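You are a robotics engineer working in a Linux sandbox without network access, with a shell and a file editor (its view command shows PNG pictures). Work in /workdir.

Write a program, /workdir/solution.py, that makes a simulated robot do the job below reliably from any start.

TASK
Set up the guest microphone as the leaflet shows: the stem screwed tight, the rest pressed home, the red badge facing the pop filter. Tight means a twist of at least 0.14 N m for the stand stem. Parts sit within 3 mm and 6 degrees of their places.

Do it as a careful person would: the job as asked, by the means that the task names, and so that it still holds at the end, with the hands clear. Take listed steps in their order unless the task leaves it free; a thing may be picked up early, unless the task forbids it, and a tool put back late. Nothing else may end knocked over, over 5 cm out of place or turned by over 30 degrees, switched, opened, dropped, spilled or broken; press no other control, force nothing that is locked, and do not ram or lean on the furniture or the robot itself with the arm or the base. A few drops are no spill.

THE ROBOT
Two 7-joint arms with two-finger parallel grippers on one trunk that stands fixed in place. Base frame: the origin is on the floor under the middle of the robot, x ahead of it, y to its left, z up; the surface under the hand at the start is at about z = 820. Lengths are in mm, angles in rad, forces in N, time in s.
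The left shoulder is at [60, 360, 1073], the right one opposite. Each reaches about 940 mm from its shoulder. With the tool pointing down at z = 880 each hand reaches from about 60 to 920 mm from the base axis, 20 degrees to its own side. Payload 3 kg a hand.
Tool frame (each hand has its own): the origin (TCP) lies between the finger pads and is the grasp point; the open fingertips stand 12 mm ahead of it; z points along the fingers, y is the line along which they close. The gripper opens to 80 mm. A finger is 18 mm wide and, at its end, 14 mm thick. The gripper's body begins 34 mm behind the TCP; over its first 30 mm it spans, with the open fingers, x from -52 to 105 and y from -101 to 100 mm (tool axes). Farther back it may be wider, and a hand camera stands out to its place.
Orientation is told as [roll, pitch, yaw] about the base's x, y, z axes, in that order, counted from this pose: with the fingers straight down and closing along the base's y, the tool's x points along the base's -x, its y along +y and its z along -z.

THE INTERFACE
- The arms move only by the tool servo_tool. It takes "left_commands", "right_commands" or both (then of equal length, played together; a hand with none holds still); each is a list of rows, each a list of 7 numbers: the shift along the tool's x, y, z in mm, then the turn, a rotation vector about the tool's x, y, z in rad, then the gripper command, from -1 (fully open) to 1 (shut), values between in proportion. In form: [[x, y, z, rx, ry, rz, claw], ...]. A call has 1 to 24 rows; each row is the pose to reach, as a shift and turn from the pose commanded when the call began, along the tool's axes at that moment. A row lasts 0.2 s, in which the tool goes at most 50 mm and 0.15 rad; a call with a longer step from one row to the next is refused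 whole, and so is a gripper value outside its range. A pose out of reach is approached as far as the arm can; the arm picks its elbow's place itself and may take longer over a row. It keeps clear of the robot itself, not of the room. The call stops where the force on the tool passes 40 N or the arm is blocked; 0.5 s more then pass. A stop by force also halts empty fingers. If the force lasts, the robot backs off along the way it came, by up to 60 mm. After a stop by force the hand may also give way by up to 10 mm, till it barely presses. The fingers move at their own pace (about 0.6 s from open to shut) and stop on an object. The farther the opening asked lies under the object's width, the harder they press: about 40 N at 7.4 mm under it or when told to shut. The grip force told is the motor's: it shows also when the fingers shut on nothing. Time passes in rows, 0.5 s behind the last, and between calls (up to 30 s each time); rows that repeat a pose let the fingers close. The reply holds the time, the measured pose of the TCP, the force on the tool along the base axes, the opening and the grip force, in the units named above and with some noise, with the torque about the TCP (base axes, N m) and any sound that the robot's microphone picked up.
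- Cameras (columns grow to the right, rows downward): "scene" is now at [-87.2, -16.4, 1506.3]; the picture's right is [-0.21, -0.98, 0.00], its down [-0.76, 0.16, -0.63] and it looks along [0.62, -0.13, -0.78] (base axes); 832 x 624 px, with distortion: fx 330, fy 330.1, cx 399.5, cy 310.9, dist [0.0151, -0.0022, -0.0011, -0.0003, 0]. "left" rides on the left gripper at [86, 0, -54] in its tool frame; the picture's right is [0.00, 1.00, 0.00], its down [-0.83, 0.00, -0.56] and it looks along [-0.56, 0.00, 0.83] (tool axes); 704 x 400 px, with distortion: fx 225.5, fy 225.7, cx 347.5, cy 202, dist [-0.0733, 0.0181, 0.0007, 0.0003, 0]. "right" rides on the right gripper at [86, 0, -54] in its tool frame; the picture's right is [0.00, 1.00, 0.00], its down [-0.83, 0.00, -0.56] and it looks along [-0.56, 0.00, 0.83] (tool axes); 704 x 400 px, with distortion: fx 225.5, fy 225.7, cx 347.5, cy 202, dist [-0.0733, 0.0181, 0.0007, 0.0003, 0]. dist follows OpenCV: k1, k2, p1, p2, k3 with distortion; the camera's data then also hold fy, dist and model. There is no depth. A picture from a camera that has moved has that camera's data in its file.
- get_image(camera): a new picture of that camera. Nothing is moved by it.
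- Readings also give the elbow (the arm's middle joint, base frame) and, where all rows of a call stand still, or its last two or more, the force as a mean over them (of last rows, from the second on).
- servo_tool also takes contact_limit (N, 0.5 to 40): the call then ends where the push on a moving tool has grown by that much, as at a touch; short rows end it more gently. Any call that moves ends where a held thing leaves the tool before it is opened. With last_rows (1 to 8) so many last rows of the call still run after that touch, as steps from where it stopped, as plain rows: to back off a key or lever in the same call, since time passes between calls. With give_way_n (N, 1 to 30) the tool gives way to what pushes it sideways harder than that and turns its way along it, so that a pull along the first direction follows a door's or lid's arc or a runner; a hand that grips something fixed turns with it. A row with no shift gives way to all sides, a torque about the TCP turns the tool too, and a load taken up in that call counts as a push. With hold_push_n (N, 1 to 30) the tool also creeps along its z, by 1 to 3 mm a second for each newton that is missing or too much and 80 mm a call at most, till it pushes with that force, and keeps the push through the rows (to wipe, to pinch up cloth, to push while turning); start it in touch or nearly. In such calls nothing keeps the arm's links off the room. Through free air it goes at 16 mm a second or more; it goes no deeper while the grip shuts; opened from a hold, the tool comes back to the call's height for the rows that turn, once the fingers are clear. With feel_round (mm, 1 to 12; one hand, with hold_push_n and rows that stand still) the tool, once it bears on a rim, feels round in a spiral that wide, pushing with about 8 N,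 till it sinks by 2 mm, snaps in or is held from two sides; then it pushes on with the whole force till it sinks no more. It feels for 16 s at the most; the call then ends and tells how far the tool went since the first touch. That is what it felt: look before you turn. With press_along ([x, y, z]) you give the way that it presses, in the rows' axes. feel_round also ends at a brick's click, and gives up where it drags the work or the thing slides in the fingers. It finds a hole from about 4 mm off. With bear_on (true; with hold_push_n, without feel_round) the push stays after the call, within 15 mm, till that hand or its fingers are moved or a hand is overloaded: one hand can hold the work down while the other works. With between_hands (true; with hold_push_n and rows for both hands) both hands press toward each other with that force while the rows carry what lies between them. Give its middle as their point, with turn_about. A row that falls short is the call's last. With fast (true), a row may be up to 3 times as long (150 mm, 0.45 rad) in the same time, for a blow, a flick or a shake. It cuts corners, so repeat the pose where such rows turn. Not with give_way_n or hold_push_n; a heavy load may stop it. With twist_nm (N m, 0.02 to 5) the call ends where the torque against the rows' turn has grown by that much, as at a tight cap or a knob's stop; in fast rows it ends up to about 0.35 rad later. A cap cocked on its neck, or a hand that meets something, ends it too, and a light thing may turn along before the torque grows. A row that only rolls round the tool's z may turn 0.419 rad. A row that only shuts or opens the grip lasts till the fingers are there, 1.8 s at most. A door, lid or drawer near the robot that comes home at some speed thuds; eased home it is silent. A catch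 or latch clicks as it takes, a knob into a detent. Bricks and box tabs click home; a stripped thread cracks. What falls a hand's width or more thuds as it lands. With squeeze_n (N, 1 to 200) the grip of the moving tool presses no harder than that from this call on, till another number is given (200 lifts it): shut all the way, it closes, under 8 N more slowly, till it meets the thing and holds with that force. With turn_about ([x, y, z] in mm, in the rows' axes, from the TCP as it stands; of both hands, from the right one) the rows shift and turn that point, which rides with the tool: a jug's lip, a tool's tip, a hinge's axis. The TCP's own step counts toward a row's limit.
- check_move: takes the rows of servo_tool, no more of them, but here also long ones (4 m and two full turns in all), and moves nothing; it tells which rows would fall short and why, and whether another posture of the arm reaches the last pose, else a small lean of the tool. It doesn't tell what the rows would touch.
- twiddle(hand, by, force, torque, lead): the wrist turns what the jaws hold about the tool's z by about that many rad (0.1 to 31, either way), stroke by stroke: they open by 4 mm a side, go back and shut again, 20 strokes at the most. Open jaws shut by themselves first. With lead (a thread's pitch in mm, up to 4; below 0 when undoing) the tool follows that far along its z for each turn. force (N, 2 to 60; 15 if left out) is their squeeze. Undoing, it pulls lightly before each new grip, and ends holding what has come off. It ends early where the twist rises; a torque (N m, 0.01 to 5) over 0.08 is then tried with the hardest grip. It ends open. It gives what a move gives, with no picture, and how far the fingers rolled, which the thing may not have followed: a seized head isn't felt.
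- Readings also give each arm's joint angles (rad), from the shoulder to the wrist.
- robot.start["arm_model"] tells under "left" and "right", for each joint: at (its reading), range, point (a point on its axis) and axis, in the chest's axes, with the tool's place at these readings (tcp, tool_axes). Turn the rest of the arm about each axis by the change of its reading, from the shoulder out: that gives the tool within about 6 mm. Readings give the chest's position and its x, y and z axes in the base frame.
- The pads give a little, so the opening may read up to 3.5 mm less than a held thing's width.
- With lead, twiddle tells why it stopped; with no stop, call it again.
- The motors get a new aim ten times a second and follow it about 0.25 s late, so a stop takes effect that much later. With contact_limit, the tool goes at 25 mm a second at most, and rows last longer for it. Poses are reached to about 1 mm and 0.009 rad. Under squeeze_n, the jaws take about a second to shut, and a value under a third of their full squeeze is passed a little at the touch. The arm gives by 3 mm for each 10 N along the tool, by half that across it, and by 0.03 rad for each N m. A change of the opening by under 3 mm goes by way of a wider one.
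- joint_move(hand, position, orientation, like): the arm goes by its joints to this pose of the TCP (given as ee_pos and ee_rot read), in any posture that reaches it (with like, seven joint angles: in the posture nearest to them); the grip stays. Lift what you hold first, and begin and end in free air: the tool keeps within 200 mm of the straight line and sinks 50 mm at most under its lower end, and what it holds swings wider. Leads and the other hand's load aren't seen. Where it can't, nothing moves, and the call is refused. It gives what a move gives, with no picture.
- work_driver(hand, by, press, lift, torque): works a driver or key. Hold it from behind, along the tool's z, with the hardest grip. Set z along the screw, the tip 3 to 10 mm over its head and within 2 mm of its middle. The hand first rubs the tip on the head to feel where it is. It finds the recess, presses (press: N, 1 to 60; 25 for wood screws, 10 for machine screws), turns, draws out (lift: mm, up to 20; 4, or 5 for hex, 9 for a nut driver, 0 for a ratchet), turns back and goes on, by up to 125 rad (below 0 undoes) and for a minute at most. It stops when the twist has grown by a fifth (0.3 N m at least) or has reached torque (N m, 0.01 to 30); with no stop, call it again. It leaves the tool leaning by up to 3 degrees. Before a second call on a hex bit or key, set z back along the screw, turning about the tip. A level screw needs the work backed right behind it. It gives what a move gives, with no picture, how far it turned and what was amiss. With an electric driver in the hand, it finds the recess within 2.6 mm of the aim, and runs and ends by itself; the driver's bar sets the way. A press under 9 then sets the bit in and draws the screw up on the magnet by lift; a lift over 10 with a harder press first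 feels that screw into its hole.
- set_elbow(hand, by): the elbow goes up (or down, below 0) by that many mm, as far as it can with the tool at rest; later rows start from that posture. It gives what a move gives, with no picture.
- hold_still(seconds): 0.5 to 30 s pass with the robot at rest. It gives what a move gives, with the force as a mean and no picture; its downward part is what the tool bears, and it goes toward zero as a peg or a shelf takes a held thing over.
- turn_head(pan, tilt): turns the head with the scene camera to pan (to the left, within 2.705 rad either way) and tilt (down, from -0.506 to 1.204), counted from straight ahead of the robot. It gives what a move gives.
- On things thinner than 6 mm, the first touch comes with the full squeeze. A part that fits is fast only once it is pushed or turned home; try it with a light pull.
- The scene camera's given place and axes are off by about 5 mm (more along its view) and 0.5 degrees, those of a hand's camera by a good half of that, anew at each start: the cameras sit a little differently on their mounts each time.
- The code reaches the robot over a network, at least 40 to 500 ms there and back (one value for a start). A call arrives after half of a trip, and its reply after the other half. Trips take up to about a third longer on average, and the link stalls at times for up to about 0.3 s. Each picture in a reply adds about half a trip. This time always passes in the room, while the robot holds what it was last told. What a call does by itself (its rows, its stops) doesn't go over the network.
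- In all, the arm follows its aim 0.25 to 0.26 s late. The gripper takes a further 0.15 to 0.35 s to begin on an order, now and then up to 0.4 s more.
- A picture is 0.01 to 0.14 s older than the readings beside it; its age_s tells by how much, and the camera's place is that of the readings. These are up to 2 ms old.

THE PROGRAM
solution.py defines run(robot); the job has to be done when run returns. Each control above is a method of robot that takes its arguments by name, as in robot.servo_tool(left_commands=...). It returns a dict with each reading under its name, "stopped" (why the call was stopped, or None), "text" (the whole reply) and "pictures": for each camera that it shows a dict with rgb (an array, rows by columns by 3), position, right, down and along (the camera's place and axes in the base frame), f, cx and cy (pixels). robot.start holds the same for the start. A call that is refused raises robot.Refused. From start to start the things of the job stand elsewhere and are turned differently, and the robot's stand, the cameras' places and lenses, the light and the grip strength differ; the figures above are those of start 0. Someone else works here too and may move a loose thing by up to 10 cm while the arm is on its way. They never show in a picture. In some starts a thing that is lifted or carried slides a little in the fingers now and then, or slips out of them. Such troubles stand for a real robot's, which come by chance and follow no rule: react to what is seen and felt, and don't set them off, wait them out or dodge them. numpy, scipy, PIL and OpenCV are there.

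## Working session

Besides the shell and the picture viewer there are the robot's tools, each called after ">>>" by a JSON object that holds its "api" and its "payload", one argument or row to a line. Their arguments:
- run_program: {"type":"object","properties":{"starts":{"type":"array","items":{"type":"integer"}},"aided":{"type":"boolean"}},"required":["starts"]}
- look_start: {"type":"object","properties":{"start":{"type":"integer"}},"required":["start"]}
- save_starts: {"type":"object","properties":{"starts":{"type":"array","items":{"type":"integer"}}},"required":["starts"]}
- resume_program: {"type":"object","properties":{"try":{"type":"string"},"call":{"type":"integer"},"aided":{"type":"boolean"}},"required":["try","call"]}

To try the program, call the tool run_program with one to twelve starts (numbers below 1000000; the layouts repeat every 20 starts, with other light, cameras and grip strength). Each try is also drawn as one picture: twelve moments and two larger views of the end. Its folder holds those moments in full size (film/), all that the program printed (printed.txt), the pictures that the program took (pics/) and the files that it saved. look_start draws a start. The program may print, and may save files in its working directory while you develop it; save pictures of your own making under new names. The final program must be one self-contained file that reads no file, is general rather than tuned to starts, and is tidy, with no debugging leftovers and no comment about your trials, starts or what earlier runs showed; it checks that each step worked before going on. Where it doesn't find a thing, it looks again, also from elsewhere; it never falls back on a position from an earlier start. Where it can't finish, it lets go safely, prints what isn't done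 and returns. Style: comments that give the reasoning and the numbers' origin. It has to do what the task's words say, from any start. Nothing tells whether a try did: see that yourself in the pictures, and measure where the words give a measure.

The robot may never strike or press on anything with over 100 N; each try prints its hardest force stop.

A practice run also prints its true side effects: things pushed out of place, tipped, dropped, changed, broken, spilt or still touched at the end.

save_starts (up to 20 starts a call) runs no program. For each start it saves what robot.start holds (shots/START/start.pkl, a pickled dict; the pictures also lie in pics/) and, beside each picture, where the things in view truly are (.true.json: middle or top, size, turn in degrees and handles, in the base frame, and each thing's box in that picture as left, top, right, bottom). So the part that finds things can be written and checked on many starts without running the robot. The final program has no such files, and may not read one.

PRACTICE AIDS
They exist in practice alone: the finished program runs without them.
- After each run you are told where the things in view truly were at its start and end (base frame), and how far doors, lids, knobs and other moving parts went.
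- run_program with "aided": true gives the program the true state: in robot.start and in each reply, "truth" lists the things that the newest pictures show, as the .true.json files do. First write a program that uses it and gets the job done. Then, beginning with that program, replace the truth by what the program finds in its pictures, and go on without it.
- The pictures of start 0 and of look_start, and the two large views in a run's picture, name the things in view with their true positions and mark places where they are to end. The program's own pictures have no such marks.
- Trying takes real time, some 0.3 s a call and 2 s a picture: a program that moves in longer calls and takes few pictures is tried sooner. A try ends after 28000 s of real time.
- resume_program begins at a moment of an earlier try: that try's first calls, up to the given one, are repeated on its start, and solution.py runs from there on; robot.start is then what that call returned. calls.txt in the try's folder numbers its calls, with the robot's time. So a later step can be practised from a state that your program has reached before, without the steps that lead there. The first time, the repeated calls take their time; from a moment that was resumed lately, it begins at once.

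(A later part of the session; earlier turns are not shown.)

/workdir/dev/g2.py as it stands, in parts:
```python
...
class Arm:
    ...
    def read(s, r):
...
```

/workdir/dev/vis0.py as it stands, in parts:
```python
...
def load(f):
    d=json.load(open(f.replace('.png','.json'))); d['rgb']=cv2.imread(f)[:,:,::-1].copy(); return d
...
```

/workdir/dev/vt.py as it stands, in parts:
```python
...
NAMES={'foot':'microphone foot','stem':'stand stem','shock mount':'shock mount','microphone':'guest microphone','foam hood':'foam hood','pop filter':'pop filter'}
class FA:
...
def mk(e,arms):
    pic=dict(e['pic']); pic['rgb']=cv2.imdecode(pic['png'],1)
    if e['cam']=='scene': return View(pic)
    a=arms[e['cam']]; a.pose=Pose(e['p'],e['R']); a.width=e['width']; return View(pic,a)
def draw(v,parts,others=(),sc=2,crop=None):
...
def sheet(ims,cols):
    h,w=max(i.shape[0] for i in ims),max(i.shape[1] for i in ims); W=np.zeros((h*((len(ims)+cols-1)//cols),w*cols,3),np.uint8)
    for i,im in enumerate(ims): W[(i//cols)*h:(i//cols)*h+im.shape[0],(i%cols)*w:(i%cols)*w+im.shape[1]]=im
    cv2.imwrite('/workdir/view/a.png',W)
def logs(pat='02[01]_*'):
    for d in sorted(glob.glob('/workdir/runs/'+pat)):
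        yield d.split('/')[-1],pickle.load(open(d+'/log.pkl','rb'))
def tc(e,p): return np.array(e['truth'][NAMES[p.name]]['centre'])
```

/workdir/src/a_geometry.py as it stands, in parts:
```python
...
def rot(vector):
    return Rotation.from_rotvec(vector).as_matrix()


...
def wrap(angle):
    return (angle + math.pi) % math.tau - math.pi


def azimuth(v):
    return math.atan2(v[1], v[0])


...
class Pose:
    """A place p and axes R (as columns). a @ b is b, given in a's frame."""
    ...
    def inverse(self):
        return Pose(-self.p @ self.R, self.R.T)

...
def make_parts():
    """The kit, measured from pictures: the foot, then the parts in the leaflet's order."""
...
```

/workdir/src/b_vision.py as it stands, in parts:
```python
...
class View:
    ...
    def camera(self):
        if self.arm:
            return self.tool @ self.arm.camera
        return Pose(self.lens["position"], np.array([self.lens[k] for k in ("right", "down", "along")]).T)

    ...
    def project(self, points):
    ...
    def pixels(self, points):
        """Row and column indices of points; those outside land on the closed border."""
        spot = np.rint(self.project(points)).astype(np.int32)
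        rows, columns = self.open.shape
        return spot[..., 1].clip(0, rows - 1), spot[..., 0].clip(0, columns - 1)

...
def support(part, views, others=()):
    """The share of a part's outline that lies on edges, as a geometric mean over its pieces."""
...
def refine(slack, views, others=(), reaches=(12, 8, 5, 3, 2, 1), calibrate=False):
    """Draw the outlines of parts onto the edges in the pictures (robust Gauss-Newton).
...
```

```bash
cd /workdir; cat > dev/t8.py <<'E'
exec(open('/workdir/dev/vt.py').read())
CAL=pickle.load(open('/workdir/dev/cal.pkl','rb'))
def slack(p):
    if p.name=='pop filter': return np.array([0.1,8,8,0.15,0.002,0.002])
    return np.array([8,8,0.1,.002,.002,.2 if p.name=='foot' else .002])
SH=dict(stem=1,mount=2,mic=3,hood=4,filter=5); ims=[]
for name,LOG in logs(sys.argv[2] if len(sys.argv)>2 else '02[01]_*'):
    if name not in CAL: continue
    parts=make_parts(); foot=parts[0]; arms=dict(left=FA(),right=FA())
    for k in arms: arms[k].camera=Pose(*CAL[name][0][k])
    for p,q in zip(parts,CAL[name][1]): p.pose=Pose(*q)
    n=sys.argv[1]; p=parts[SH[n]]
    for q in parts[1:SH[n]]: q.pose=foot.pose@q.seat
    ov=[i for i,e in enumerate(LOG) if e['tag']=='over '+n]
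    if not ov: continue
    ia=[i for i,e in enumerate(LOG[:ov[0]]) if e['tag']=='around '+n][-1]; e=LOG[ia]; t=e['truth'][NAMES[p.name]]
    if np.linalg.norm((p.centre-tc(e,p))[:2])>4:
        R=rot(Z*math.radians(t['yaw']+90))@rot(Y*math.pi/2) if n=='filter' else np.eye(3)
        p.pose=Pose(tc(e,p)-R@p.middle,R)
    line=name[9:]
    for i in (ia-2,ia-1,ia):
        v=mk(LOG[i],arms); line+=' %.2f'%support(p,[v],parts)
    V=[mk(LOG[i],arms) for i in (ia-2,ia-1,ia)]; refine({p:slack(p)},V,parts,(4,2,1))
    g=V[-1].tool.inverse()@p.pose; line+=' g %s'%g(Z*p.grip); g.p[1]-=g(Z*p.grip)[1]
    e=LOG[ov[0]]; v=mk(e,arms); p.pose=v.tool@g; f0=foot.pose.p.copy()
    # frame of part turned so that y is the closing line
    if n!='filter': p.pose=Pose(p.pose.p,p.pose.R@rot(Z*(azimuth(p.pose.R.T@v.tool.R[:,1])-math.pi/2)))
    sl=np.array([3,0.5,6,0.004,0.03,0.002]) if n!='filter' else np.array([4,0.5,4,0.004,0.05,0.1])
    g0=v.tool.inverse()@p.pose
    refine({p:sl,foot:np.array([2,2,.1,.001,.001,.01])},[v],parts,(6,4,3,2,1,1))
    rel=p.centre-foot.pose.p; tr=tc(e,p)-tc(e,foot)+Z*25; t=e['truth'][NAMES[p.name]]
    line+=' moved %s foot %s err %s tip %s tilt %.1f/%d sup %.2f %.2f'%((v.tool.inverse()@p.pose).p-g0.p,(foot.pose.p-f0)[:2],rel-tr,(p.pose.p-(foot.pose@p.seat).p)[:2],math.degrees(p.pose.tilt),t['tilt'],support(p,[v],parts),support(foot,[v],parts))
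    if n=='filter': line+=' yaw %.1f/%d'%(math.degrees(wrap(2*azimuth(p.pose.R[:,0]))/2),t['yaw']+90)
    print(line); ims.append(draw(v,[p,foot],parts,2,(200,60,500,400) if n!='filter' else None))
sheet(ims[:4] if n!='filter' else ims[3:5],4 if n!='filter' else 1)
E
for n in mount mic hood filter stem; do echo $n; python3 dev/t8.py $n; cp view/a.png view/o_$n.png; done
```

```text
mount
107 0.89 0.57 0.55 g [0.2 0.5 2.1] moved [ 0.1  0.3 -0.4] foot [-0.8 -0.2] err [-0.2  0.7  0.9] tip [-0.1  0.9] tilt 0.5/0 sup 0.89 0.86
114 0.79 0.46 0.44 g [ 0.7 -0.3  1.8] moved [ 0.3  0.1 -0.4] foot [0.3 0.2] err [-0.1  0.   0.6] tip [-1.3  0.3] tilt 0.4/0 sup 0.86 0.88
118 0.61 0.17 0.22 g [-0.4  0.9  1.7] moved [ 0.4  0.6 -0.8] foot [ 0.5 -0.1] err [0.2 0.1 1.3] tip [ 0.1 -0.1] tilt 0.3/0 sup 0.85 0.88
100 0.57 0.49 0.47 g [-0.7 -0.1  2.5] moved [ 0.   0.4 -0.4] foot [-0.4  0.7] err [ 0.4 -0.2  0.3] tip [ 0.4 -0.2] tilt 0.2/0 sup 0.87 0.89
101 0.81 0.73 0.62 g [-0.1  0.8  0.7] moved [ 0.2 -0.1  0. ] foot [-0.1  0.1] err [-0.1  0.1  0.8] tip [0.8 0.1] tilt 0.4/0 sup 0.88 0.83
104 0.87 0.81 0.61 g [0.4 0.6 1.7] moved [ 0.3  0.4 -0.2] foot [-0.4  0.3] err [-0.7  0.6 -0. ] tip [ 0.6 -0.2] tilt 0.5/0 sup 0.84 0.88
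105 0.61 0.64 0.74 g [0.8 0.4 1.8] moved [ 5.4  0.1 -1.6] foot [-0.  -0.4] err [-5.4  0.5  8.8] tip [-6.7  0.5] tilt 0.3/0 sup 0.38 0.86
108 0.91 0.76 0.56 g [0.1 0.7 1.9] moved [-0.   0.5 -0.7] foot [-0.3  0.3] err [0.4 0.1 0.3] tip [ 0.4 -1. ] tilt 0.5/0 sup 0.77 0.87
110 0.90 0.67 0.56 g [-0.3  0.8  1.7] moved [ 0.   0.2 -0.1] foot [-0.2 -0. ] err [0.6 0.2 0.6] tip [0.5 0.5] tilt 0.5/1 sup 0.90 0.89
111 0.91 0.74 0.00 g [ 1.4 -0.5  1.3] moved [ 0.1  0.  -0.4] foot [-0.2  0.1] err [-0.8  0.5  0.9] tip [-1.7 -0.7] tilt 0.7/1 sup 0.85 0.88
112 0.81 0.77 0.71 g [0.7 0.2 2.1] moved [-0.1 -0.3 -0.3] foot [-0.2 -0. ] err [0.1 0.1 0.7] tip [-0.  0.] tilt 0.3/0 sup 0.90 0.85
113 0.79 0.75 0.50 g [-0.2  0.7  1.8] moved [ 7.1  1.9 -3.5] foot [0.  0.3] err [-5.3  2.1 11.1] tip [-6.7  1.1] tilt 2.7/1 sup 0.25 0.84
115 0.84 0.68 0.48 g [0.7 0.2 2.4] moved [-0.8  0.3 -0.1] foot [-0.4 -0. ] err [-0.1  0.2  0.1] tip [-0.1  0.4] tilt 0.2/0 sup 0.83 0.87
117 0.75 0.57 0.42 g [ 0.  -0.9  1.7] moved [ 0.3  0.3 -0.3] foot [-8.1 -0.4] err [-1.7  0.6  0.2] tip [-0.9  0.6] tilt 0.1/0 sup 0.85 0.27
mic
107 0.66 0.73 0.61 g [ 0.1  0.9 -0.6] moved [ 0.5  0.6 -1.3] foot [-1.1 -0.6] err [-1.3  0.7  0.8] tip [-2.9  2. ] tilt 0.4/0 sup 0.78 0.80
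114 0.74 0.71 0.33 g [-0.  -0.9  0.3] moved [-0.  -0.  -0.7] foot [0.2 0.6] err [ 0.  -0.2  0.1] tip [-0.8 -0.7] tilt 0.4/0 sup 0.81 0.84
118 0.36 0.42 0.20 g [-0.9  0.5 -0.4] moved [ 2.   0.5 -3.7] foot [ 0.4 -1.1] err [0.  0.  3.6] tip [-1.5  0. ] tilt 1.2/1 sup 0.84 0.85
100 0.73 0.68 0.46 g [ 1.1 -0.1 -0. ] moved [-0.3 -0.2 -2.6] foot [-0.7  0.2] err [0.7 0.6 2.2] tip [-0.9  0.1] tilt 0.7/1 sup 0.83 0.87
104 0.72 0.79 0.53 g [0.1 0.6 0.3] moved [ 0.1  0.6 -0.9] foot [-0.9  0.7] err [0.1 0.2 0.8] tip [0.3 0.3] tilt 0.1/0 sup 0.78 0.86
105 0.73 0.73 0.53 g [-0.2 -0.   0.4] moved [ 0.4  0.  -0.4] foot [-0.1 -1.1] err [1.1 1.8 0.5] tip [-0.5  0.6] tilt 0.5/0 sup 0.76 0.84
108 0.80 0.78 0.72 g [-0.   0.5  0.6] moved [-0.   0.4 -0.4] foot [-0.3  0.4] err [ 0.1 -0.2  0.1] tip [-0.8 -0.2] tilt 0.3/0 sup 0.82 0.85
110 0.78 0.73 0.75 g [ 0.   0.4 -0.4] moved [ 1.4  0.2 -3. ] foot [-0.1 -0.6] err [0.4 0.  3.1] tip [-1.4  0.9] tilt 0.6/0 sup 0.85 0.82
111 0.69 0.64 0.61 g [0.6 0.2 0.4] moved [ 0.   0.1 -0.3] foot [-0.1  0.4] err [0.4 1.1 0.4] tip [ 0.4 -0.5] tilt 0.6/0 sup 0.77 0.81
112 0.54 0.64 0.55 g [ 0.5  0.1 -0.1] moved [ 0.5 -0.3 -2.3] foot [-0.5 -0.2] err [ 0.  -0.4  2.4] tip [1.1 0.1] tilt 0.3/0 sup 0.87 0.84
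113 0.59 0.59 0.48 g [-0.6  0.5 -0.5] moved [ 1.1  0.3 -0.7] foot [0.1 0.3] err [-0.   0.2 -0.3] tip [0.5 0. ] tilt 0.3/0 sup 0.73 0.76
115 0.71 0.71 0.63 g [0.  1.  0.2] moved [ 1.3  0.5 -3.1] foot [-0.6 -0.7] err [0.2 0.6 3.1] tip [0.1 1.2] tilt 0.4/0 sup 0.84 0.85
117 0.72 0.70 0.73 g [ 1.6  0.8 -0.3] moved [-0.9  0.5  0.3] foot [-6.6 -0.6] err [-2.4  1.2  0.5] tip [-3.1 -0.3] tilt 0.6/0 sup 0.79 0.39
hood
107 0.88 0.64 0.49 g [-0.3 -0.1  1.6] moved [ 0.4  0.2 -1.3] foot [-0.6 -0.4] err [0.8 0.1 1.2] tip [-0.   1.3] tilt 1.3/0 sup 0.72 0.81
114 0.88 0.68 0.48 g [-0.5 -0.3  2.2] moved [-0.7  0.1 -0.2] foot [-0.   0.6] err [ 2.2 -0.2  0.8] tip [ 2.7 -1. ] tilt 0.4/0 sup 0.71 0.84
118 0.69 0.44 0.21 g [-0.2  0.5  1.3] moved [-0.2  0.5 -2.1] foot [ 0.5 -0.8] err [ 0.9 -0.8  1.9] tip [0.3 0.2] tilt 0.7/0 sup 0.73 0.80
100 0.81 0.58 0.68 g [0.6 0.2 2. ] moved [ 0.3  0.2 -2.5] foot [-0.8  0.6] err [ 1.2 -0.   2.8] tip [-0.   0.4] tilt 0.4/1 sup 0.74 0.85
104 0.83 0.70 0.48 g [-0.8  0.2  1.7] moved [-0.5  0.6 -0.3] foot [-0.7  0.4] err [2.  0.9 0.6] tip [2.6 0.9] tilt 1.1/0 sup 0.72 0.84
105 0.88 0.52 0.28 g [-0.5  0.2  1.7] moved [-1.8  0.  -0.3] foot [-0.1 -0.6] err [0.7 0.6 0.5] tip [1.6 1.6] tilt 0.2/0 sup 0.70 0.82
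108 0.93 0.72 0.48 g [ 1.2 -0.3  1.9] moved [ 0.2  0.4 -2.6] foot [0.2 0.6] err [ 0.3 -0.7  2.3] tip [-1.1 -0.6] tilt 0.4/0 sup 0.80 0.87
110 0.76 0.58 0.35 g [-0.8  0.1  1.7] moved [ 0.8  0.2 -4.1] foot [-0.6 -0.6] err [-0.4  1.1  4.2] tip [-0.1  0.5] tilt 1.0/1 sup 0.85 0.82
111 0.75 0.77 0.45 g [0.7 0.2 1.9] moved [-0.9  0.  -0.1] foot [ 0.  -0.2] err [1.5 0.1 0.2] tip [0.1 0.2] tilt 0.5/0 sup 0.71 0.82
112 0.93 0.69 0.57 g [ 1.1 -0.2  1.8] moved [-1.2 -0.3 -0.2] foot [-0.2  0.4] err [ 0.3 -0.2  0.4] tip [ 0.2 -0.2] tilt 0.2/0 sup 0.72 0.82
113 0.58 0.55 0.28 g [1.1 0.4 2. ] moved [-1.3  0.5 -0.1] foot [0.  0.3] err [ 1.7  0.2 -0.3] tip [0.1 1.3] tilt 0.3/0 sup 0.68 0.77
115 0.88 0.72 0.49 g [0.1 0.8 2.1] moved [-1.4  0.1 -0.1] foot [-0.1 -0.5] err [ 0.7  0.9 -0.1] tip [2.  1.2] tilt 0.6/1 sup 0.69 0.85
117 0.84 0.79 0.54 g [ 0.9 -0.8  1.5] moved [-1.3  0.3 -0.5] foot [-6.3 -0.6] err [-2.4  0.8 -0. ] tip [-3.7 -0.3] tilt 0.2/0 sup 0.67 0.40
filter
107 0.48 0.42 0.21 g [0.6 0.9 8.5] moved [ 0.2 -0.4  0.7] foot [-1.2 -0.6] err [-0.8  0.6  0.2] tip [ 1.5 -0.9] tilt 0.7/0 sup 0.71 0.87 yaw -1.0/0
114 0.41 0.40 0.58 g [ 0.7 -0.   7.8] moved [ 0.3 -0.6 -0. ] foot [0. 0.] err [-1.3  0.7  0.5] tip [-1.2 -0. ] tilt 0.1/1 sup 0.73 0.79 yaw 0.0/0
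118 0.27 0.15 0.09 g [0.6 1.  7.9] moved [ 0.4  0.9 -3.9] foot [ 1.1 -1.9] err [-2.2 -0.   0.9] tip [-5.  -0.1] tilt 1.5/0 sup 0.77 0.88 yaw 3.7/0
100 0.39 0.40 0.50 g [-0.4 -0.7  8.3] moved [ 0.2 -0.1  0.8] foot [-1.   0.8] err [ 0.1 -0.6 -0.6] tip [1.7 0.9] tilt 0.4/0 sup 0.69 0.88 yaw 1.0/3
104 0.57 0.55 0.48 g [ 0.4 -0.5  7.7] moved [ 0.  -0.4 -3.1] foot [-0.3  0.4] err [-0.3  0.8 -0.3] tip [-3.7 -0.3] tilt 1.5/0 sup 0.77 0.81 yaw -1.3/0
105 0.36 0.62 0.49 g [-0.3 -0.7  8.2] moved [ 0.4 -0.3 -1.3] foot [-0.5  0.1] err [-0.2  0.1  0.1] tip [-1.   0.8] tilt 2.7/3 sup 0.70 0.88 yaw 4.8/5
108 0.47 0.40 0.56 g [ 1.  -0.1  8. ] moved [ 0.1 -0.1  0.7] foot [ 0.1 -0.2] err [ 0.  -0.   0.7] tip [1.8 0.6] tilt 1.0/1 sup 0.75 0.86 yaw 2.8/4
111 0.46 0.36 0.21 g [0.9 0.3 8.4] moved [-0.2  0.5 -4.6] foot [0.8 0.1] err [-1.8 -0.2  0. ] tip [-4.5  0.1] tilt 1.5/0 sup 0.72 0.93 yaw 1.5/0
112 0.45 0.37 0.19 g [1.4 1.2 7.9] moved [ 0.  -0.2 -0. ] foot [-0.2  0.1] err [-0.9  0.4  0.5] tip [ 0.1 -0.2] tilt 0.6/0 sup 0.73 0.80 yaw -1.9/0
113 0.28 0.30 0.43 g [0.4 0.6 7.5] moved [-5.8  0.1 -2.3] foot [ 0.2 -0.3] err [-0.3 -0.1 -0.4] tip [-2.2 -0.1] tilt 1.0/0 sup 0.78 0.76 yaw 7.6/9
115 0.37 0.37 0.24 g [0.  0.8 7.9] moved [0.5 0.2 0.7] foot [-0.4 -0.8] err [-0.5  1.   1.1] tip [0.7 0. ] tilt 1.2/0 sup 0.72 0.85 yaw -0.3/0
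117 0.42 0.42 0.33 g [-1.3  0.5  9. ] moved [ 0.8 -0.9  0.4] foot [-8.4 -1.2] err [-0.7  1.3  0.1] tip [0.1 2. ] tilt 0.4/0 sup 0.70 0.50 yaw 1.2/1
stem
107 0.66 0.45 0.41 g [-0.9  1.3  2.5] moved [ 0.4  0.2 -0.8] foot [0.1 0.3] err [0.1 0.6 1. ] tip [ 1.4 -1.1] tilt 1.2/0 sup 0.67 0.84
114 0.38 0.26 0.25 g [-0.7 -0.5  2.9] moved [ 0.2 -0.5 -0.8] foot [ 0.7 -0.2] err [0.1 0.3 0.8] tip [1.5 0.4] tilt 0.7/0 sup 0.76 0.82
118 0.46 0.30 0.38 g [-0.6  0.3  3.6] moved [-0.7  0.8 -0.8] foot [1.  0.2] err [ 1.5 -0.4  0.6] tip [ 0.2 -0.6] tilt 0.4/0 sup 0.56 0.83
100 0.64 0.34 0.24 g [-0.1  0.5  3.1] moved [-0.3  0.5 -1.1] foot [-0.1  0.6] err [-0.   0.7  0.6] tip [0.3 0.4] tilt 0.7/0 sup 0.80 0.88
101 0.52 0.30 0.13 g [-0.5 -0.4  3.5] moved [-0.3 -0.2 -1.6] foot [0. 0.] err [ 1.  -0.4  0. ] tip [ 1.2 -0.1] tilt 0.7/0 sup 0.66 0.86
104 0.75 0.50 0.54 g [-0.1  0.2  3.1] moved [-0.3  0.5  0.3] foot [-0.2  1. ] err [ 1.4  0.3 -0.4] tip [ 1.2 -0.8] tilt 0.4/0 sup 0.76 0.86
105 0.68 0.49 0.28 g [-1.   0.4  3.1] moved [-0.9  0.2 -0.3] foot [0.  0.1] err [0.8 0.8 0.4] tip [0.8 1.1] tilt 0.5/0 sup 0.56 0.88
108 0.62 0.33 0.18 g [-1.   0.7  3.2] moved [-0.2  0.2 -0.3] foot [0.3 0.3] err [0.7 0.1 0.6] tip [2.  0.3] tilt 0.6/0 sup 0.73 0.84
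110 0.67 0.50 0.58 g [-1.  -0.5  3. ] moved [ 1.3  0.3 -2.1] foot [0.1 0.2] err [-0.6 -0.2  1.8] tip [-0.8  0.7] tilt 0.4/0 sup 0.72 0.81
111 0.60 0.36 0.35 g [-1.  -0.   3.3] moved [-0.1  0.1 -0.2] foot [-0.3 -0. ] err [1.1 0.5 0.2] tip [ 1.1 -0.1] tilt 0.6/0 sup 0.62 0.87
112 0.57 0.48 0.29 g [0.2 0.2 2.6] moved [ 0.4 -0.4  0.3] foot [-0.3 -0.3] err [0.6 0.4 0.3] tip [0.6 0.8] tilt 0.6/1 sup 0.72 0.91
113 0.55 0.34 0.11 g [-0.   0.6  3.1] moved [-1.1  0.7 -0.3] foot [0.2 0.6] err [ 1.  -0.1 -0.3] tip [1.  0.1] tilt 0.3/0 sup 0.59 0.87
115 0.53 0.54 0.20 g [-1.2 -0.1  2.6] moved [-0.1  0.2 -0.1] foot [-0.  -0.2] err [-0.7  0.6  0.1] tip [ 0.8 -0.1] tilt 1.4/0 sup 0.80 0.85
117 0.31 0.25 0.22 g [0.2 0.1 3.2] moved [ 2.4  0.3 -3. ] foot [0.5 0.2] err [-1.6  1.   2.8] tip [-2.6  1.1] tilt 0.2/0 sup 0.63 0.84
```

View /workdir/view/o_stem.png

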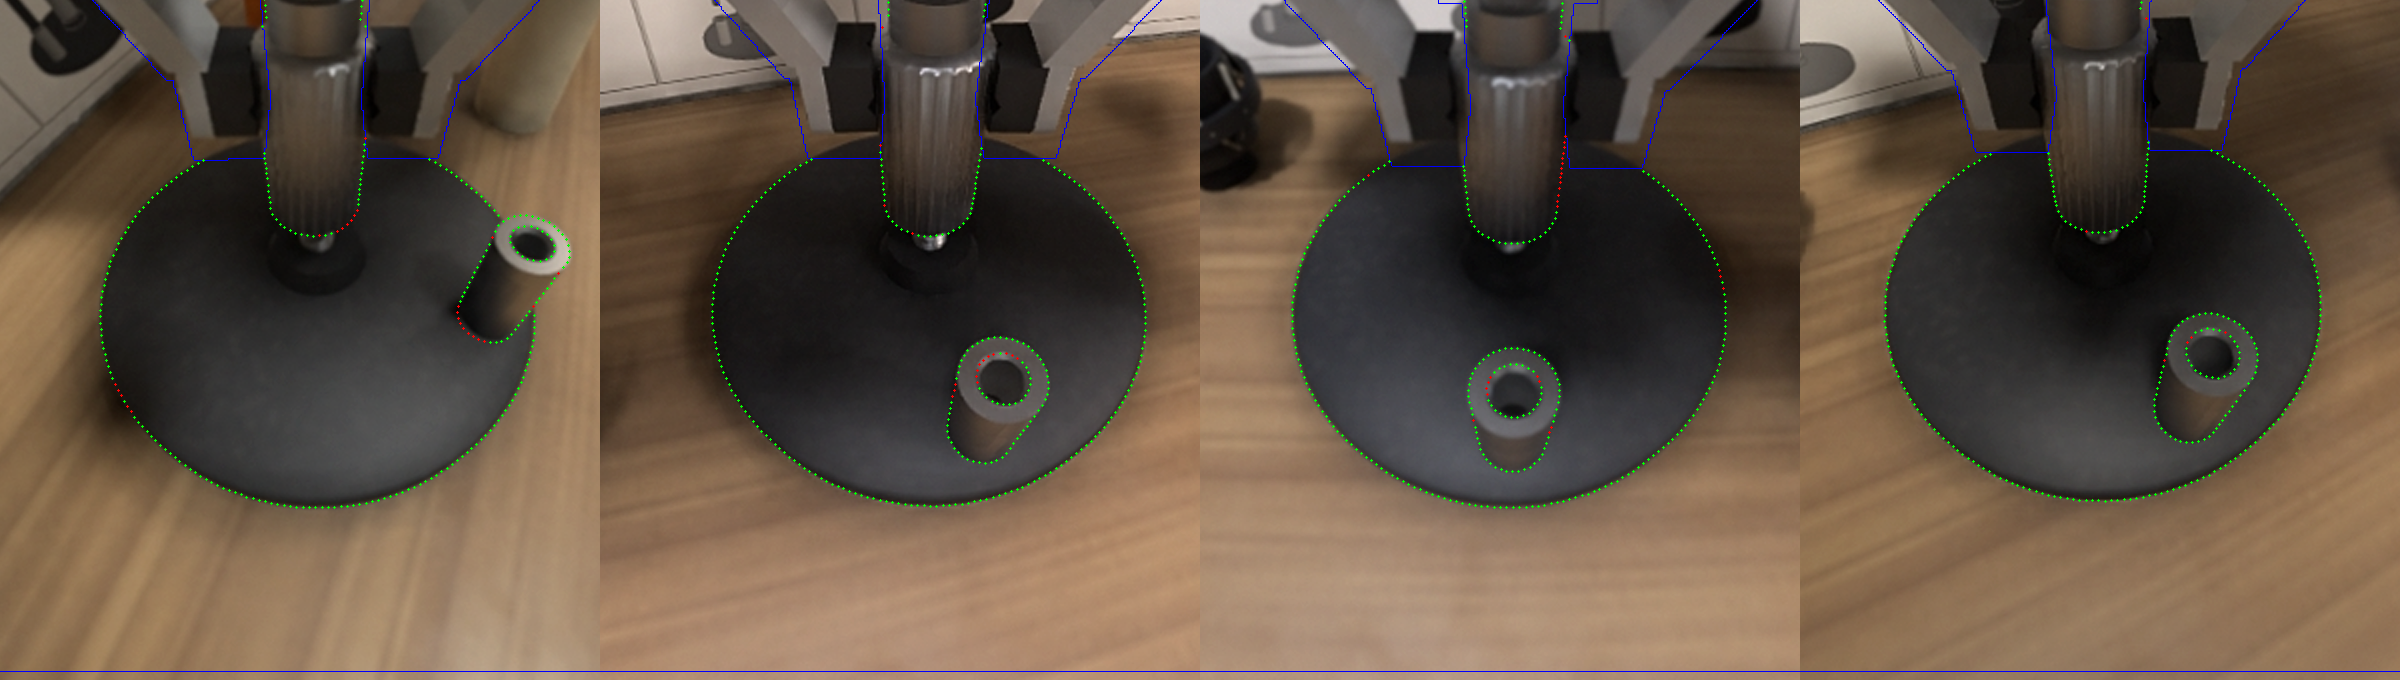

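```bash
cd /workdir; cat > dev/t9.py <<'E'
exec(open('/workdir/dev/vt.py').read())
CAL=pickle.load(open('/workdir/dev/cal.pkl','rb')); ims=[]
for name,LOG in logs():
    if name not in CAL: continue
    parts=make_parts(); foot=parts[0]; arms=dict(left=FA(),right=FA())
    for k in arms: arms[k].camera=Pose(*CAL[name][0][k])
    for p,q in zip(parts,CAL[name][1]): p.pose=Pose(*q)
    mic=parts[3]; yaw=LOG[0]['truth']['guest microphone']['yaw']; b=math.radians(yaw-90); best=None
    for e in LOG:
        if e['tag'] not in('survey','hover stem','over stem','above stem','hover mount','over mount','above mount','hover mic'): continue
        v=mk(e,arms); q=mic.pose.p+[18*math.cos(b),18*math.sin(b),55]; d=v.camera.p-q; c=(d[0]*math.cos(b)+d[1]*math.sin(b))/np.linalg.norm(d)
        if v.open[v.pixels(q)] and c>0.2:
            s=c/np.linalg.norm(d)
            if best is None or s>best[0]: best=(s,v,c,np.linalg.norm(d),e['tag'])
    print(name,yaw-90,best and best[2:])
    if best:
        v=best[1]; a=b+np.radians(np.linspace(-60,60,120)); z=np.linspace(80,20,190)
        P=mic.pose.p+np.stack([18.3*np.cos(a)[None]+0*z[:,None],18.3*np.sin(a)[None]+0*z[:,None],z[:,None]+0*a],-1)
        m=v.project(P).astype(np.float32); im=cv2.remap(v.lens['rgb'],m,None,cv2.INTER_CUBIC)[:,:,::-1]; r=cv2.remap(v.red.astype(np.uint8)*255,m,None,cv2.INTER_LINEAR)
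        im=np.vstack([im,cv2.cvtColor(r,cv2.COLOR_GRAY2BGR)]); im[:,60]=(0,255,0); ims.append(im)
sheet(ims,15)
E
python3 dev/t9.py
```

```text
020_start102 -117.0 None
020_start107 -68.0 (np.float64(0.3933473113574645), np.float64(178.92607849680738), 'hover mic')
020_start114 -166.0 (np.float64(0.35684660109353994), np.float64(177.6632307446576), 'hover mic')
020_start118 29.0 (np.float64(0.3199037777693198), np.float64(178.7356283045654), 'hover mic')
021_start100 -163.0 (np.float64(0.3924847765120801), np.float64(177.82696731809358), 'hover mic')
021_start101 -190.0 (np.float64(0.3860356382584243), np.float64(180.95899729291222), 'hover mic')
021_start104 9.0 (np.float64(0.39734114079076416), np.float64(182.6250579183336), 'hover mic')
021_start105 -262.0 (np.float64(0.310923312194254), np.float64(181.17367726423234), 'hover mic')
021_start108 -89.0 (np.float64(0.36411044210461363), np.float64(172.16272606845814), 'hover mic')
021_start110 1.0 (np.float64(0.37525530320937406), np.float64(170.4173586369047), 'hover mic')
021_start111 -137.0 (np.float64(0.7539728143826787), np.float64(167.86066972397396), 'over stem')
021_start112 -156.0 (np.float64(0.6314774566397967), np.float64(243.72901190151092), 'hover stem')
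021_start113 -195.0 (np.float64(0.6205545125771159), np.float64(244.69677834378953), 'hover stem')
021_start115 9.0 None
021_start117 -165.0 (np.float64(0.377645957744848), np.float64(177.54176891232402), 'hover mic')
```

View /workdir/view/a.png

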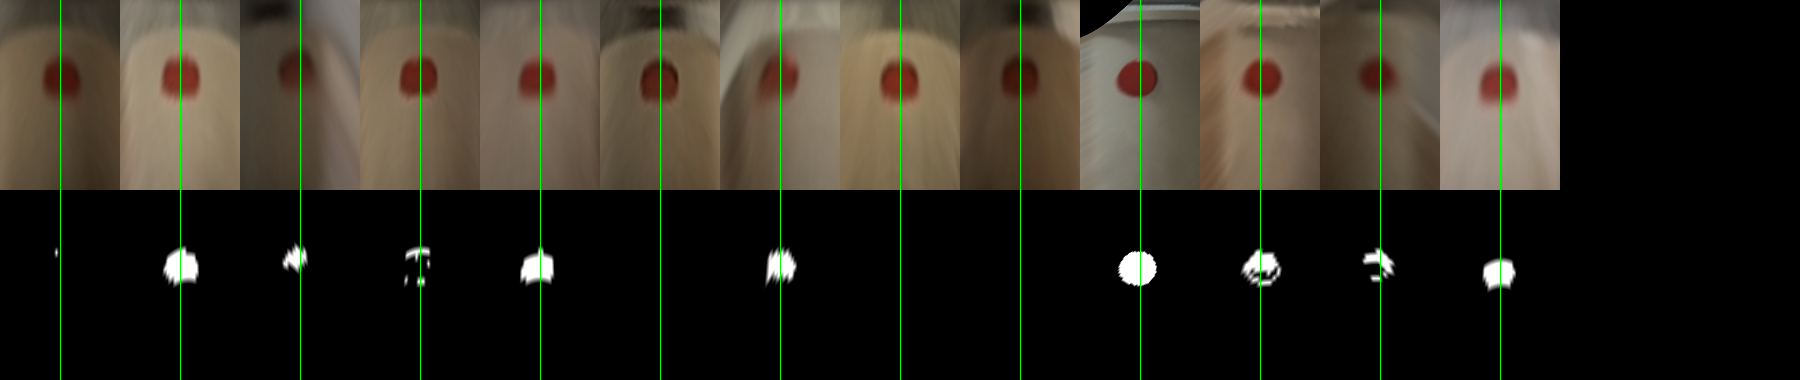

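```bash
cd /workdir; for n in mount hood filter mic; do echo "== $n"; done >/dev/null; grep -c "heard: snap" runs/02[01]_*/printed.txt | tr '\n' ' '; echo; grep -E "^(touch|push|twiddle|feel)" runs/021_start108/printed.txt runs/021_start117/printed.txt | cut -d: -f2- | cut -c1-420; python3 - <<'E'
import pickle
L=pickle.load(open('/workdir/runs/021_start108/log.pkl','rb'))
for e in L[3:5]: print({k:v for k,v in e['pic'].items() if k!='png'},e['p'])
for s in (0,5,11): 
    S=pickle.load(open('/workdir/shots/%d/start.pkl'%s,'rb')); print(S['left_ee_pos'],S['right_ee_pos'],S['left_ee_rot'],S['head pan, tilt'])
E
```

```text
runs/020_start102/printed.txt:0 runs/020_start107/printed.txt:6 runs/020_start114/printed.txt:4 runs/020_start118/printed.txt:5 runs/021_start100/printed.txt:5 runs/021_start101/printed.txt:2 runs/021_start102/printed.txt:0 runs/021_start104/printed.txt:5 runs/021_start105/printed.txt:4 runs/021_start108/printed.txt:5 runs/021_start110/printed.txt:4 runs/021_start111/printed.txt:5 runs/021_start112/printed.txt:6 runs/021_start113/printed.txt:5 runs/021_start115/printed.txt:4 runs/021_start117/printed.txt:1 
touch right t=47.9 [419.2 -65.  893.5] rpy [0.1 0.1 1. ] w 23.8 g 32.1 F [-0.8 -0.5 -0.4] Tz -0.01 | stopped in row 5 (right hand): the force on the tool changed by as much as was asked; the commanded pose now lies on the row's line, as far along as the tool got
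twiddle 31 right t=110.1 [419.5 -65.  888.2] rpy [  0.1   0.1 -59.5] w 38.2 g 0.0 F [ 0.5 -0.3 -0.3] Tz -0.03 | fingers rolled: 16.755 strokes: 6
twiddle 31 right t=156.7 [419.5 -65.2 886.4] rpy [ 0.1 -0.3 53.7] w 38.2 g 0.0 F [0.3 0.  0.2] Tz -0.04 | fingers rolled: 8.133 strokes: 5 stopped: the twist at the wrist rose to the torque asked for
touch right t=180.2 [419.5 -65.  942.4] rpy [-0.4  0.1  0.9] w 56.9 g 32.0 F [-0.5  0.  -0.4] Tz 0.02 | heard: snap stopped in row 12 (right hand): the force on the tool changed by as much as was asked; the commanded pose now lies on the row's line, as far along as the tool got
push right t=182.0 [419.6 -65.  942.4] rpy [-0.4  0.   1. ] w 56.9 g 32.0 F [-2.6  1.   9.8] Tz 0.01 | 
touch right t=209.0 [ 419.9  -65.2 1025. ] rpy [-0.2  0.3 -2.4] w 35.7 g 31.6 F [ 0.3  0.3 -2.6] Tz 0.03 | stopped in row 11 (right hand): the force on the tool changed by as much as was asked; the commanded pose now lies on the row's line, as far along as the tool got
push right t=212.0 [ 420.2  -64.7 1024.8] rpy [-0.1  0.2 -2.4] w 35.7 g 32.3 F [-1.6 -0.7  8.6] Tz 0.06 | 
touch right t=242.1 [ 420.5  -65.9 1042.4] rpy [-0.3 -0.2  1. ] w 54.6 g 32.0 F [-0.1  0.4  0.8] Tz 0.02 | heard: snap stopped in row 16 (right hand): the force on the tool changed by as much as was asked; the commanded pose now lies on the row's line, as far along as the tool got
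push right t=243.9 [ 420.9  -66.  1042.3] rpy [-0.2 -0.2  1. ] w 54.6 g 32.1 F [-0.8  0.  11.5] Tz 0.01 | 
touch left t=285.7 [355.5 -65.5 916.6] rpy [177.3  89.7  -2.7] w 12.8 g 32.3 F [-0.9 -0.5 -0.1] Tz -0.01 | stopped in row 7 (left hand): the force on the tool changed by as much as was asked; the commanded pose now lies on the row's line, as far along as the tool got
push left t=288.6 [355.1 -64.9 897.9] rpy [125.5  89.9 -54.3] w 12.8 g 32.2 F [-2.8  2.9 10.5] Tz 0.02 | heard: snap
touch right t=83.1 [620.8 -64.7 898.1] rpy [ -0.   -0.1 -21.8] w 23.7 g 44.2 F [ 0.4 -0.4 -0.4] Tz 0.02 | stopped in row 4 (right hand): the force on the tool changed by as much as was asked; the commanded pose now lies on the row's line, as far along as the tool got
twiddle 31 right t=104.1 [620.6 -64.9 894.5] rpy [ 0.   0.  98.3] w 0.0 g 25.8 F [ 0.2 -0.2  0.5] Tz -0.02 | heard: thud fingers rolled: 1.047 strokes: 1 stopped: the grip shut on nothing
twiddle 31 right t=106.4 [620.7 -64.9 894.5] rpy [ 0.   0.  98.3] w 0.0 g 25.5 F [1.2 0.1 0.5] Tz 0.0 | fingers rolled: 0.0 strokes: 0 stopped: the jaws are shut, and hold nothing
twiddle 31 right t=108.8 [620.6 -64.9 894.5] rpy [ 0.   0.  98.3] w 0.0 g 25.4 F [-0.3 -0.5 -0.6] Tz 0.03 | fingers rolled: 0.0 strokes: 0 stopped: the jaws are shut, and hold nothing
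touch right t=144.7 [609.7 -64.9 938.9] rpy [0.2 0.2 1.4] w 56.1 g 43.5 F [-0.7 -0.5  0. ] Tz 0.02 | stops so far: 1, the hardest at 40 N
push right t=146.8 [610.1 -64.9 914.4] rpy [0.2 0.2 1.4] w 56.1 g 43.6 F [-0.9 -0.3  0.3] Tz -0.02 | stops so far: 1, the hardest at 40 N
touch right t=201.6 [ 612.   -64.2 1020.3] rpy [-0.2 -0.1 -1.1] w 35.8 g 44.1 F [ 0.   0.4 -2.4] Tz 0.01 | stops so far: 1, the hardest at 40 N
push right t=204.8 [612.4 -64.1 970.2] rpy [-0.2 -0.1 -1.1] w 35.8 g 44.0 F [-0.6  0.6 -2.2] Tz 0.02 | stops so far: 1, the hardest at 40 N
touch right t=241.6 [ 610.8  -63.9 1039.5] rpy [-0.1 -0.1  1.7] w 52.8 g 43.8 F [ 0.5 -0.3  1.1] Tz -0.01 | stops so far: 1, the hardest at 40 N
push right t=243.7 [ 610.8  -63.7 1014.5] rpy [-0.1 -0.1  1.7] w 52.8 g 43.9 F [-0.1 -0.9  0.1] Tz 0.01 | stops so far: 1, the hardest at 40 N
touch left t=290.6 [545.3 -65.3 919.3] rpy [  23.2   89.8 -156.7] w 12.3 g 43.7 F [ 0.9 -0.6  0.6] Tz 0.01 | stops so far: 1, the hardest at 40 N stopped in row 5 (left hand): the force on the tool changed by as much as was asked; the commanded pose now lies on the row's line, as far along as the tool got
push left t=293.8 [545.3 -65.6 919.2] rpy [108.7  89.9 -71.1] w 12.3 g 44.3 F [-1.8  1.6  9.5] Tz 0.01 | stops so far: 1, the hardest at 40 N
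feel left t=300.2 [545.  -67.8 899.4] rpy [135.5  89.4 -44.3] w 12.3 g 43.8 F [-0.7 -0.3  0.7] Tz 0.08 | the left tool went since the first touch: [-0.3, -2.4, -19.9] heard: snap stops so far: 1, the hardest at 40 N stopped in row 3 (left hand): it sank and bears again, or is held from two sides; the commanded pose is now the measured one
{'position': array([ 399. ,   28.5, 1045.1]), 'right': array([ 9.861e-01,  1.658e-01, -4.000e-04]), 'down': array([ 0.1373, -0.8154,  0.5624]), 'along': array([ 0.093 , -0.5546, -0.8269]), 'f': 225.5, 'cx': 347.5, 'cy': 202.0, 'fy': 225.7, 'dist': array([-0.0733,  0.0181,  0.0007,  0.0003,  0.    ]), 'model': 'radial', 'age_s': 0.04} [412.  -56.8 990.8]
{'position': array([ 324.3, -295.3, 1146.4]), 'right': array([-0.8433,  0.5375,  0.0054]), 'down': array([0.4474, 0.6961, 0.5616]), 'along': array([ 0.2981,  0.476 , -0.8274]), 'f': 225.5, 'cx': 347.5, 'cy': 202.0, 'fy': 225.7, 'dist': array([-0.0733,  0.0181,  0.0007,  0.0003,  0.    ]), 'model': 'radial', 'age_s': 0.029} [ 369.  -222.8 1091.8]
[529.0, -1.6, 1137.8] [415.5, -351.9, 1098.0] [0.0, 0.0, 0.0] [-0.211, 0.887]
[528.9, 232.3, 1069.8] [600.2, -210.1, 1077.1] [0.0, 0.0, 0.0] [-0.017, 0.845]
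[601.2, 254.4, 1133.5] [472.1, -211.2, 1144.9] [0.0, 0.0, 0.0] [-0.068, 0.867]
```

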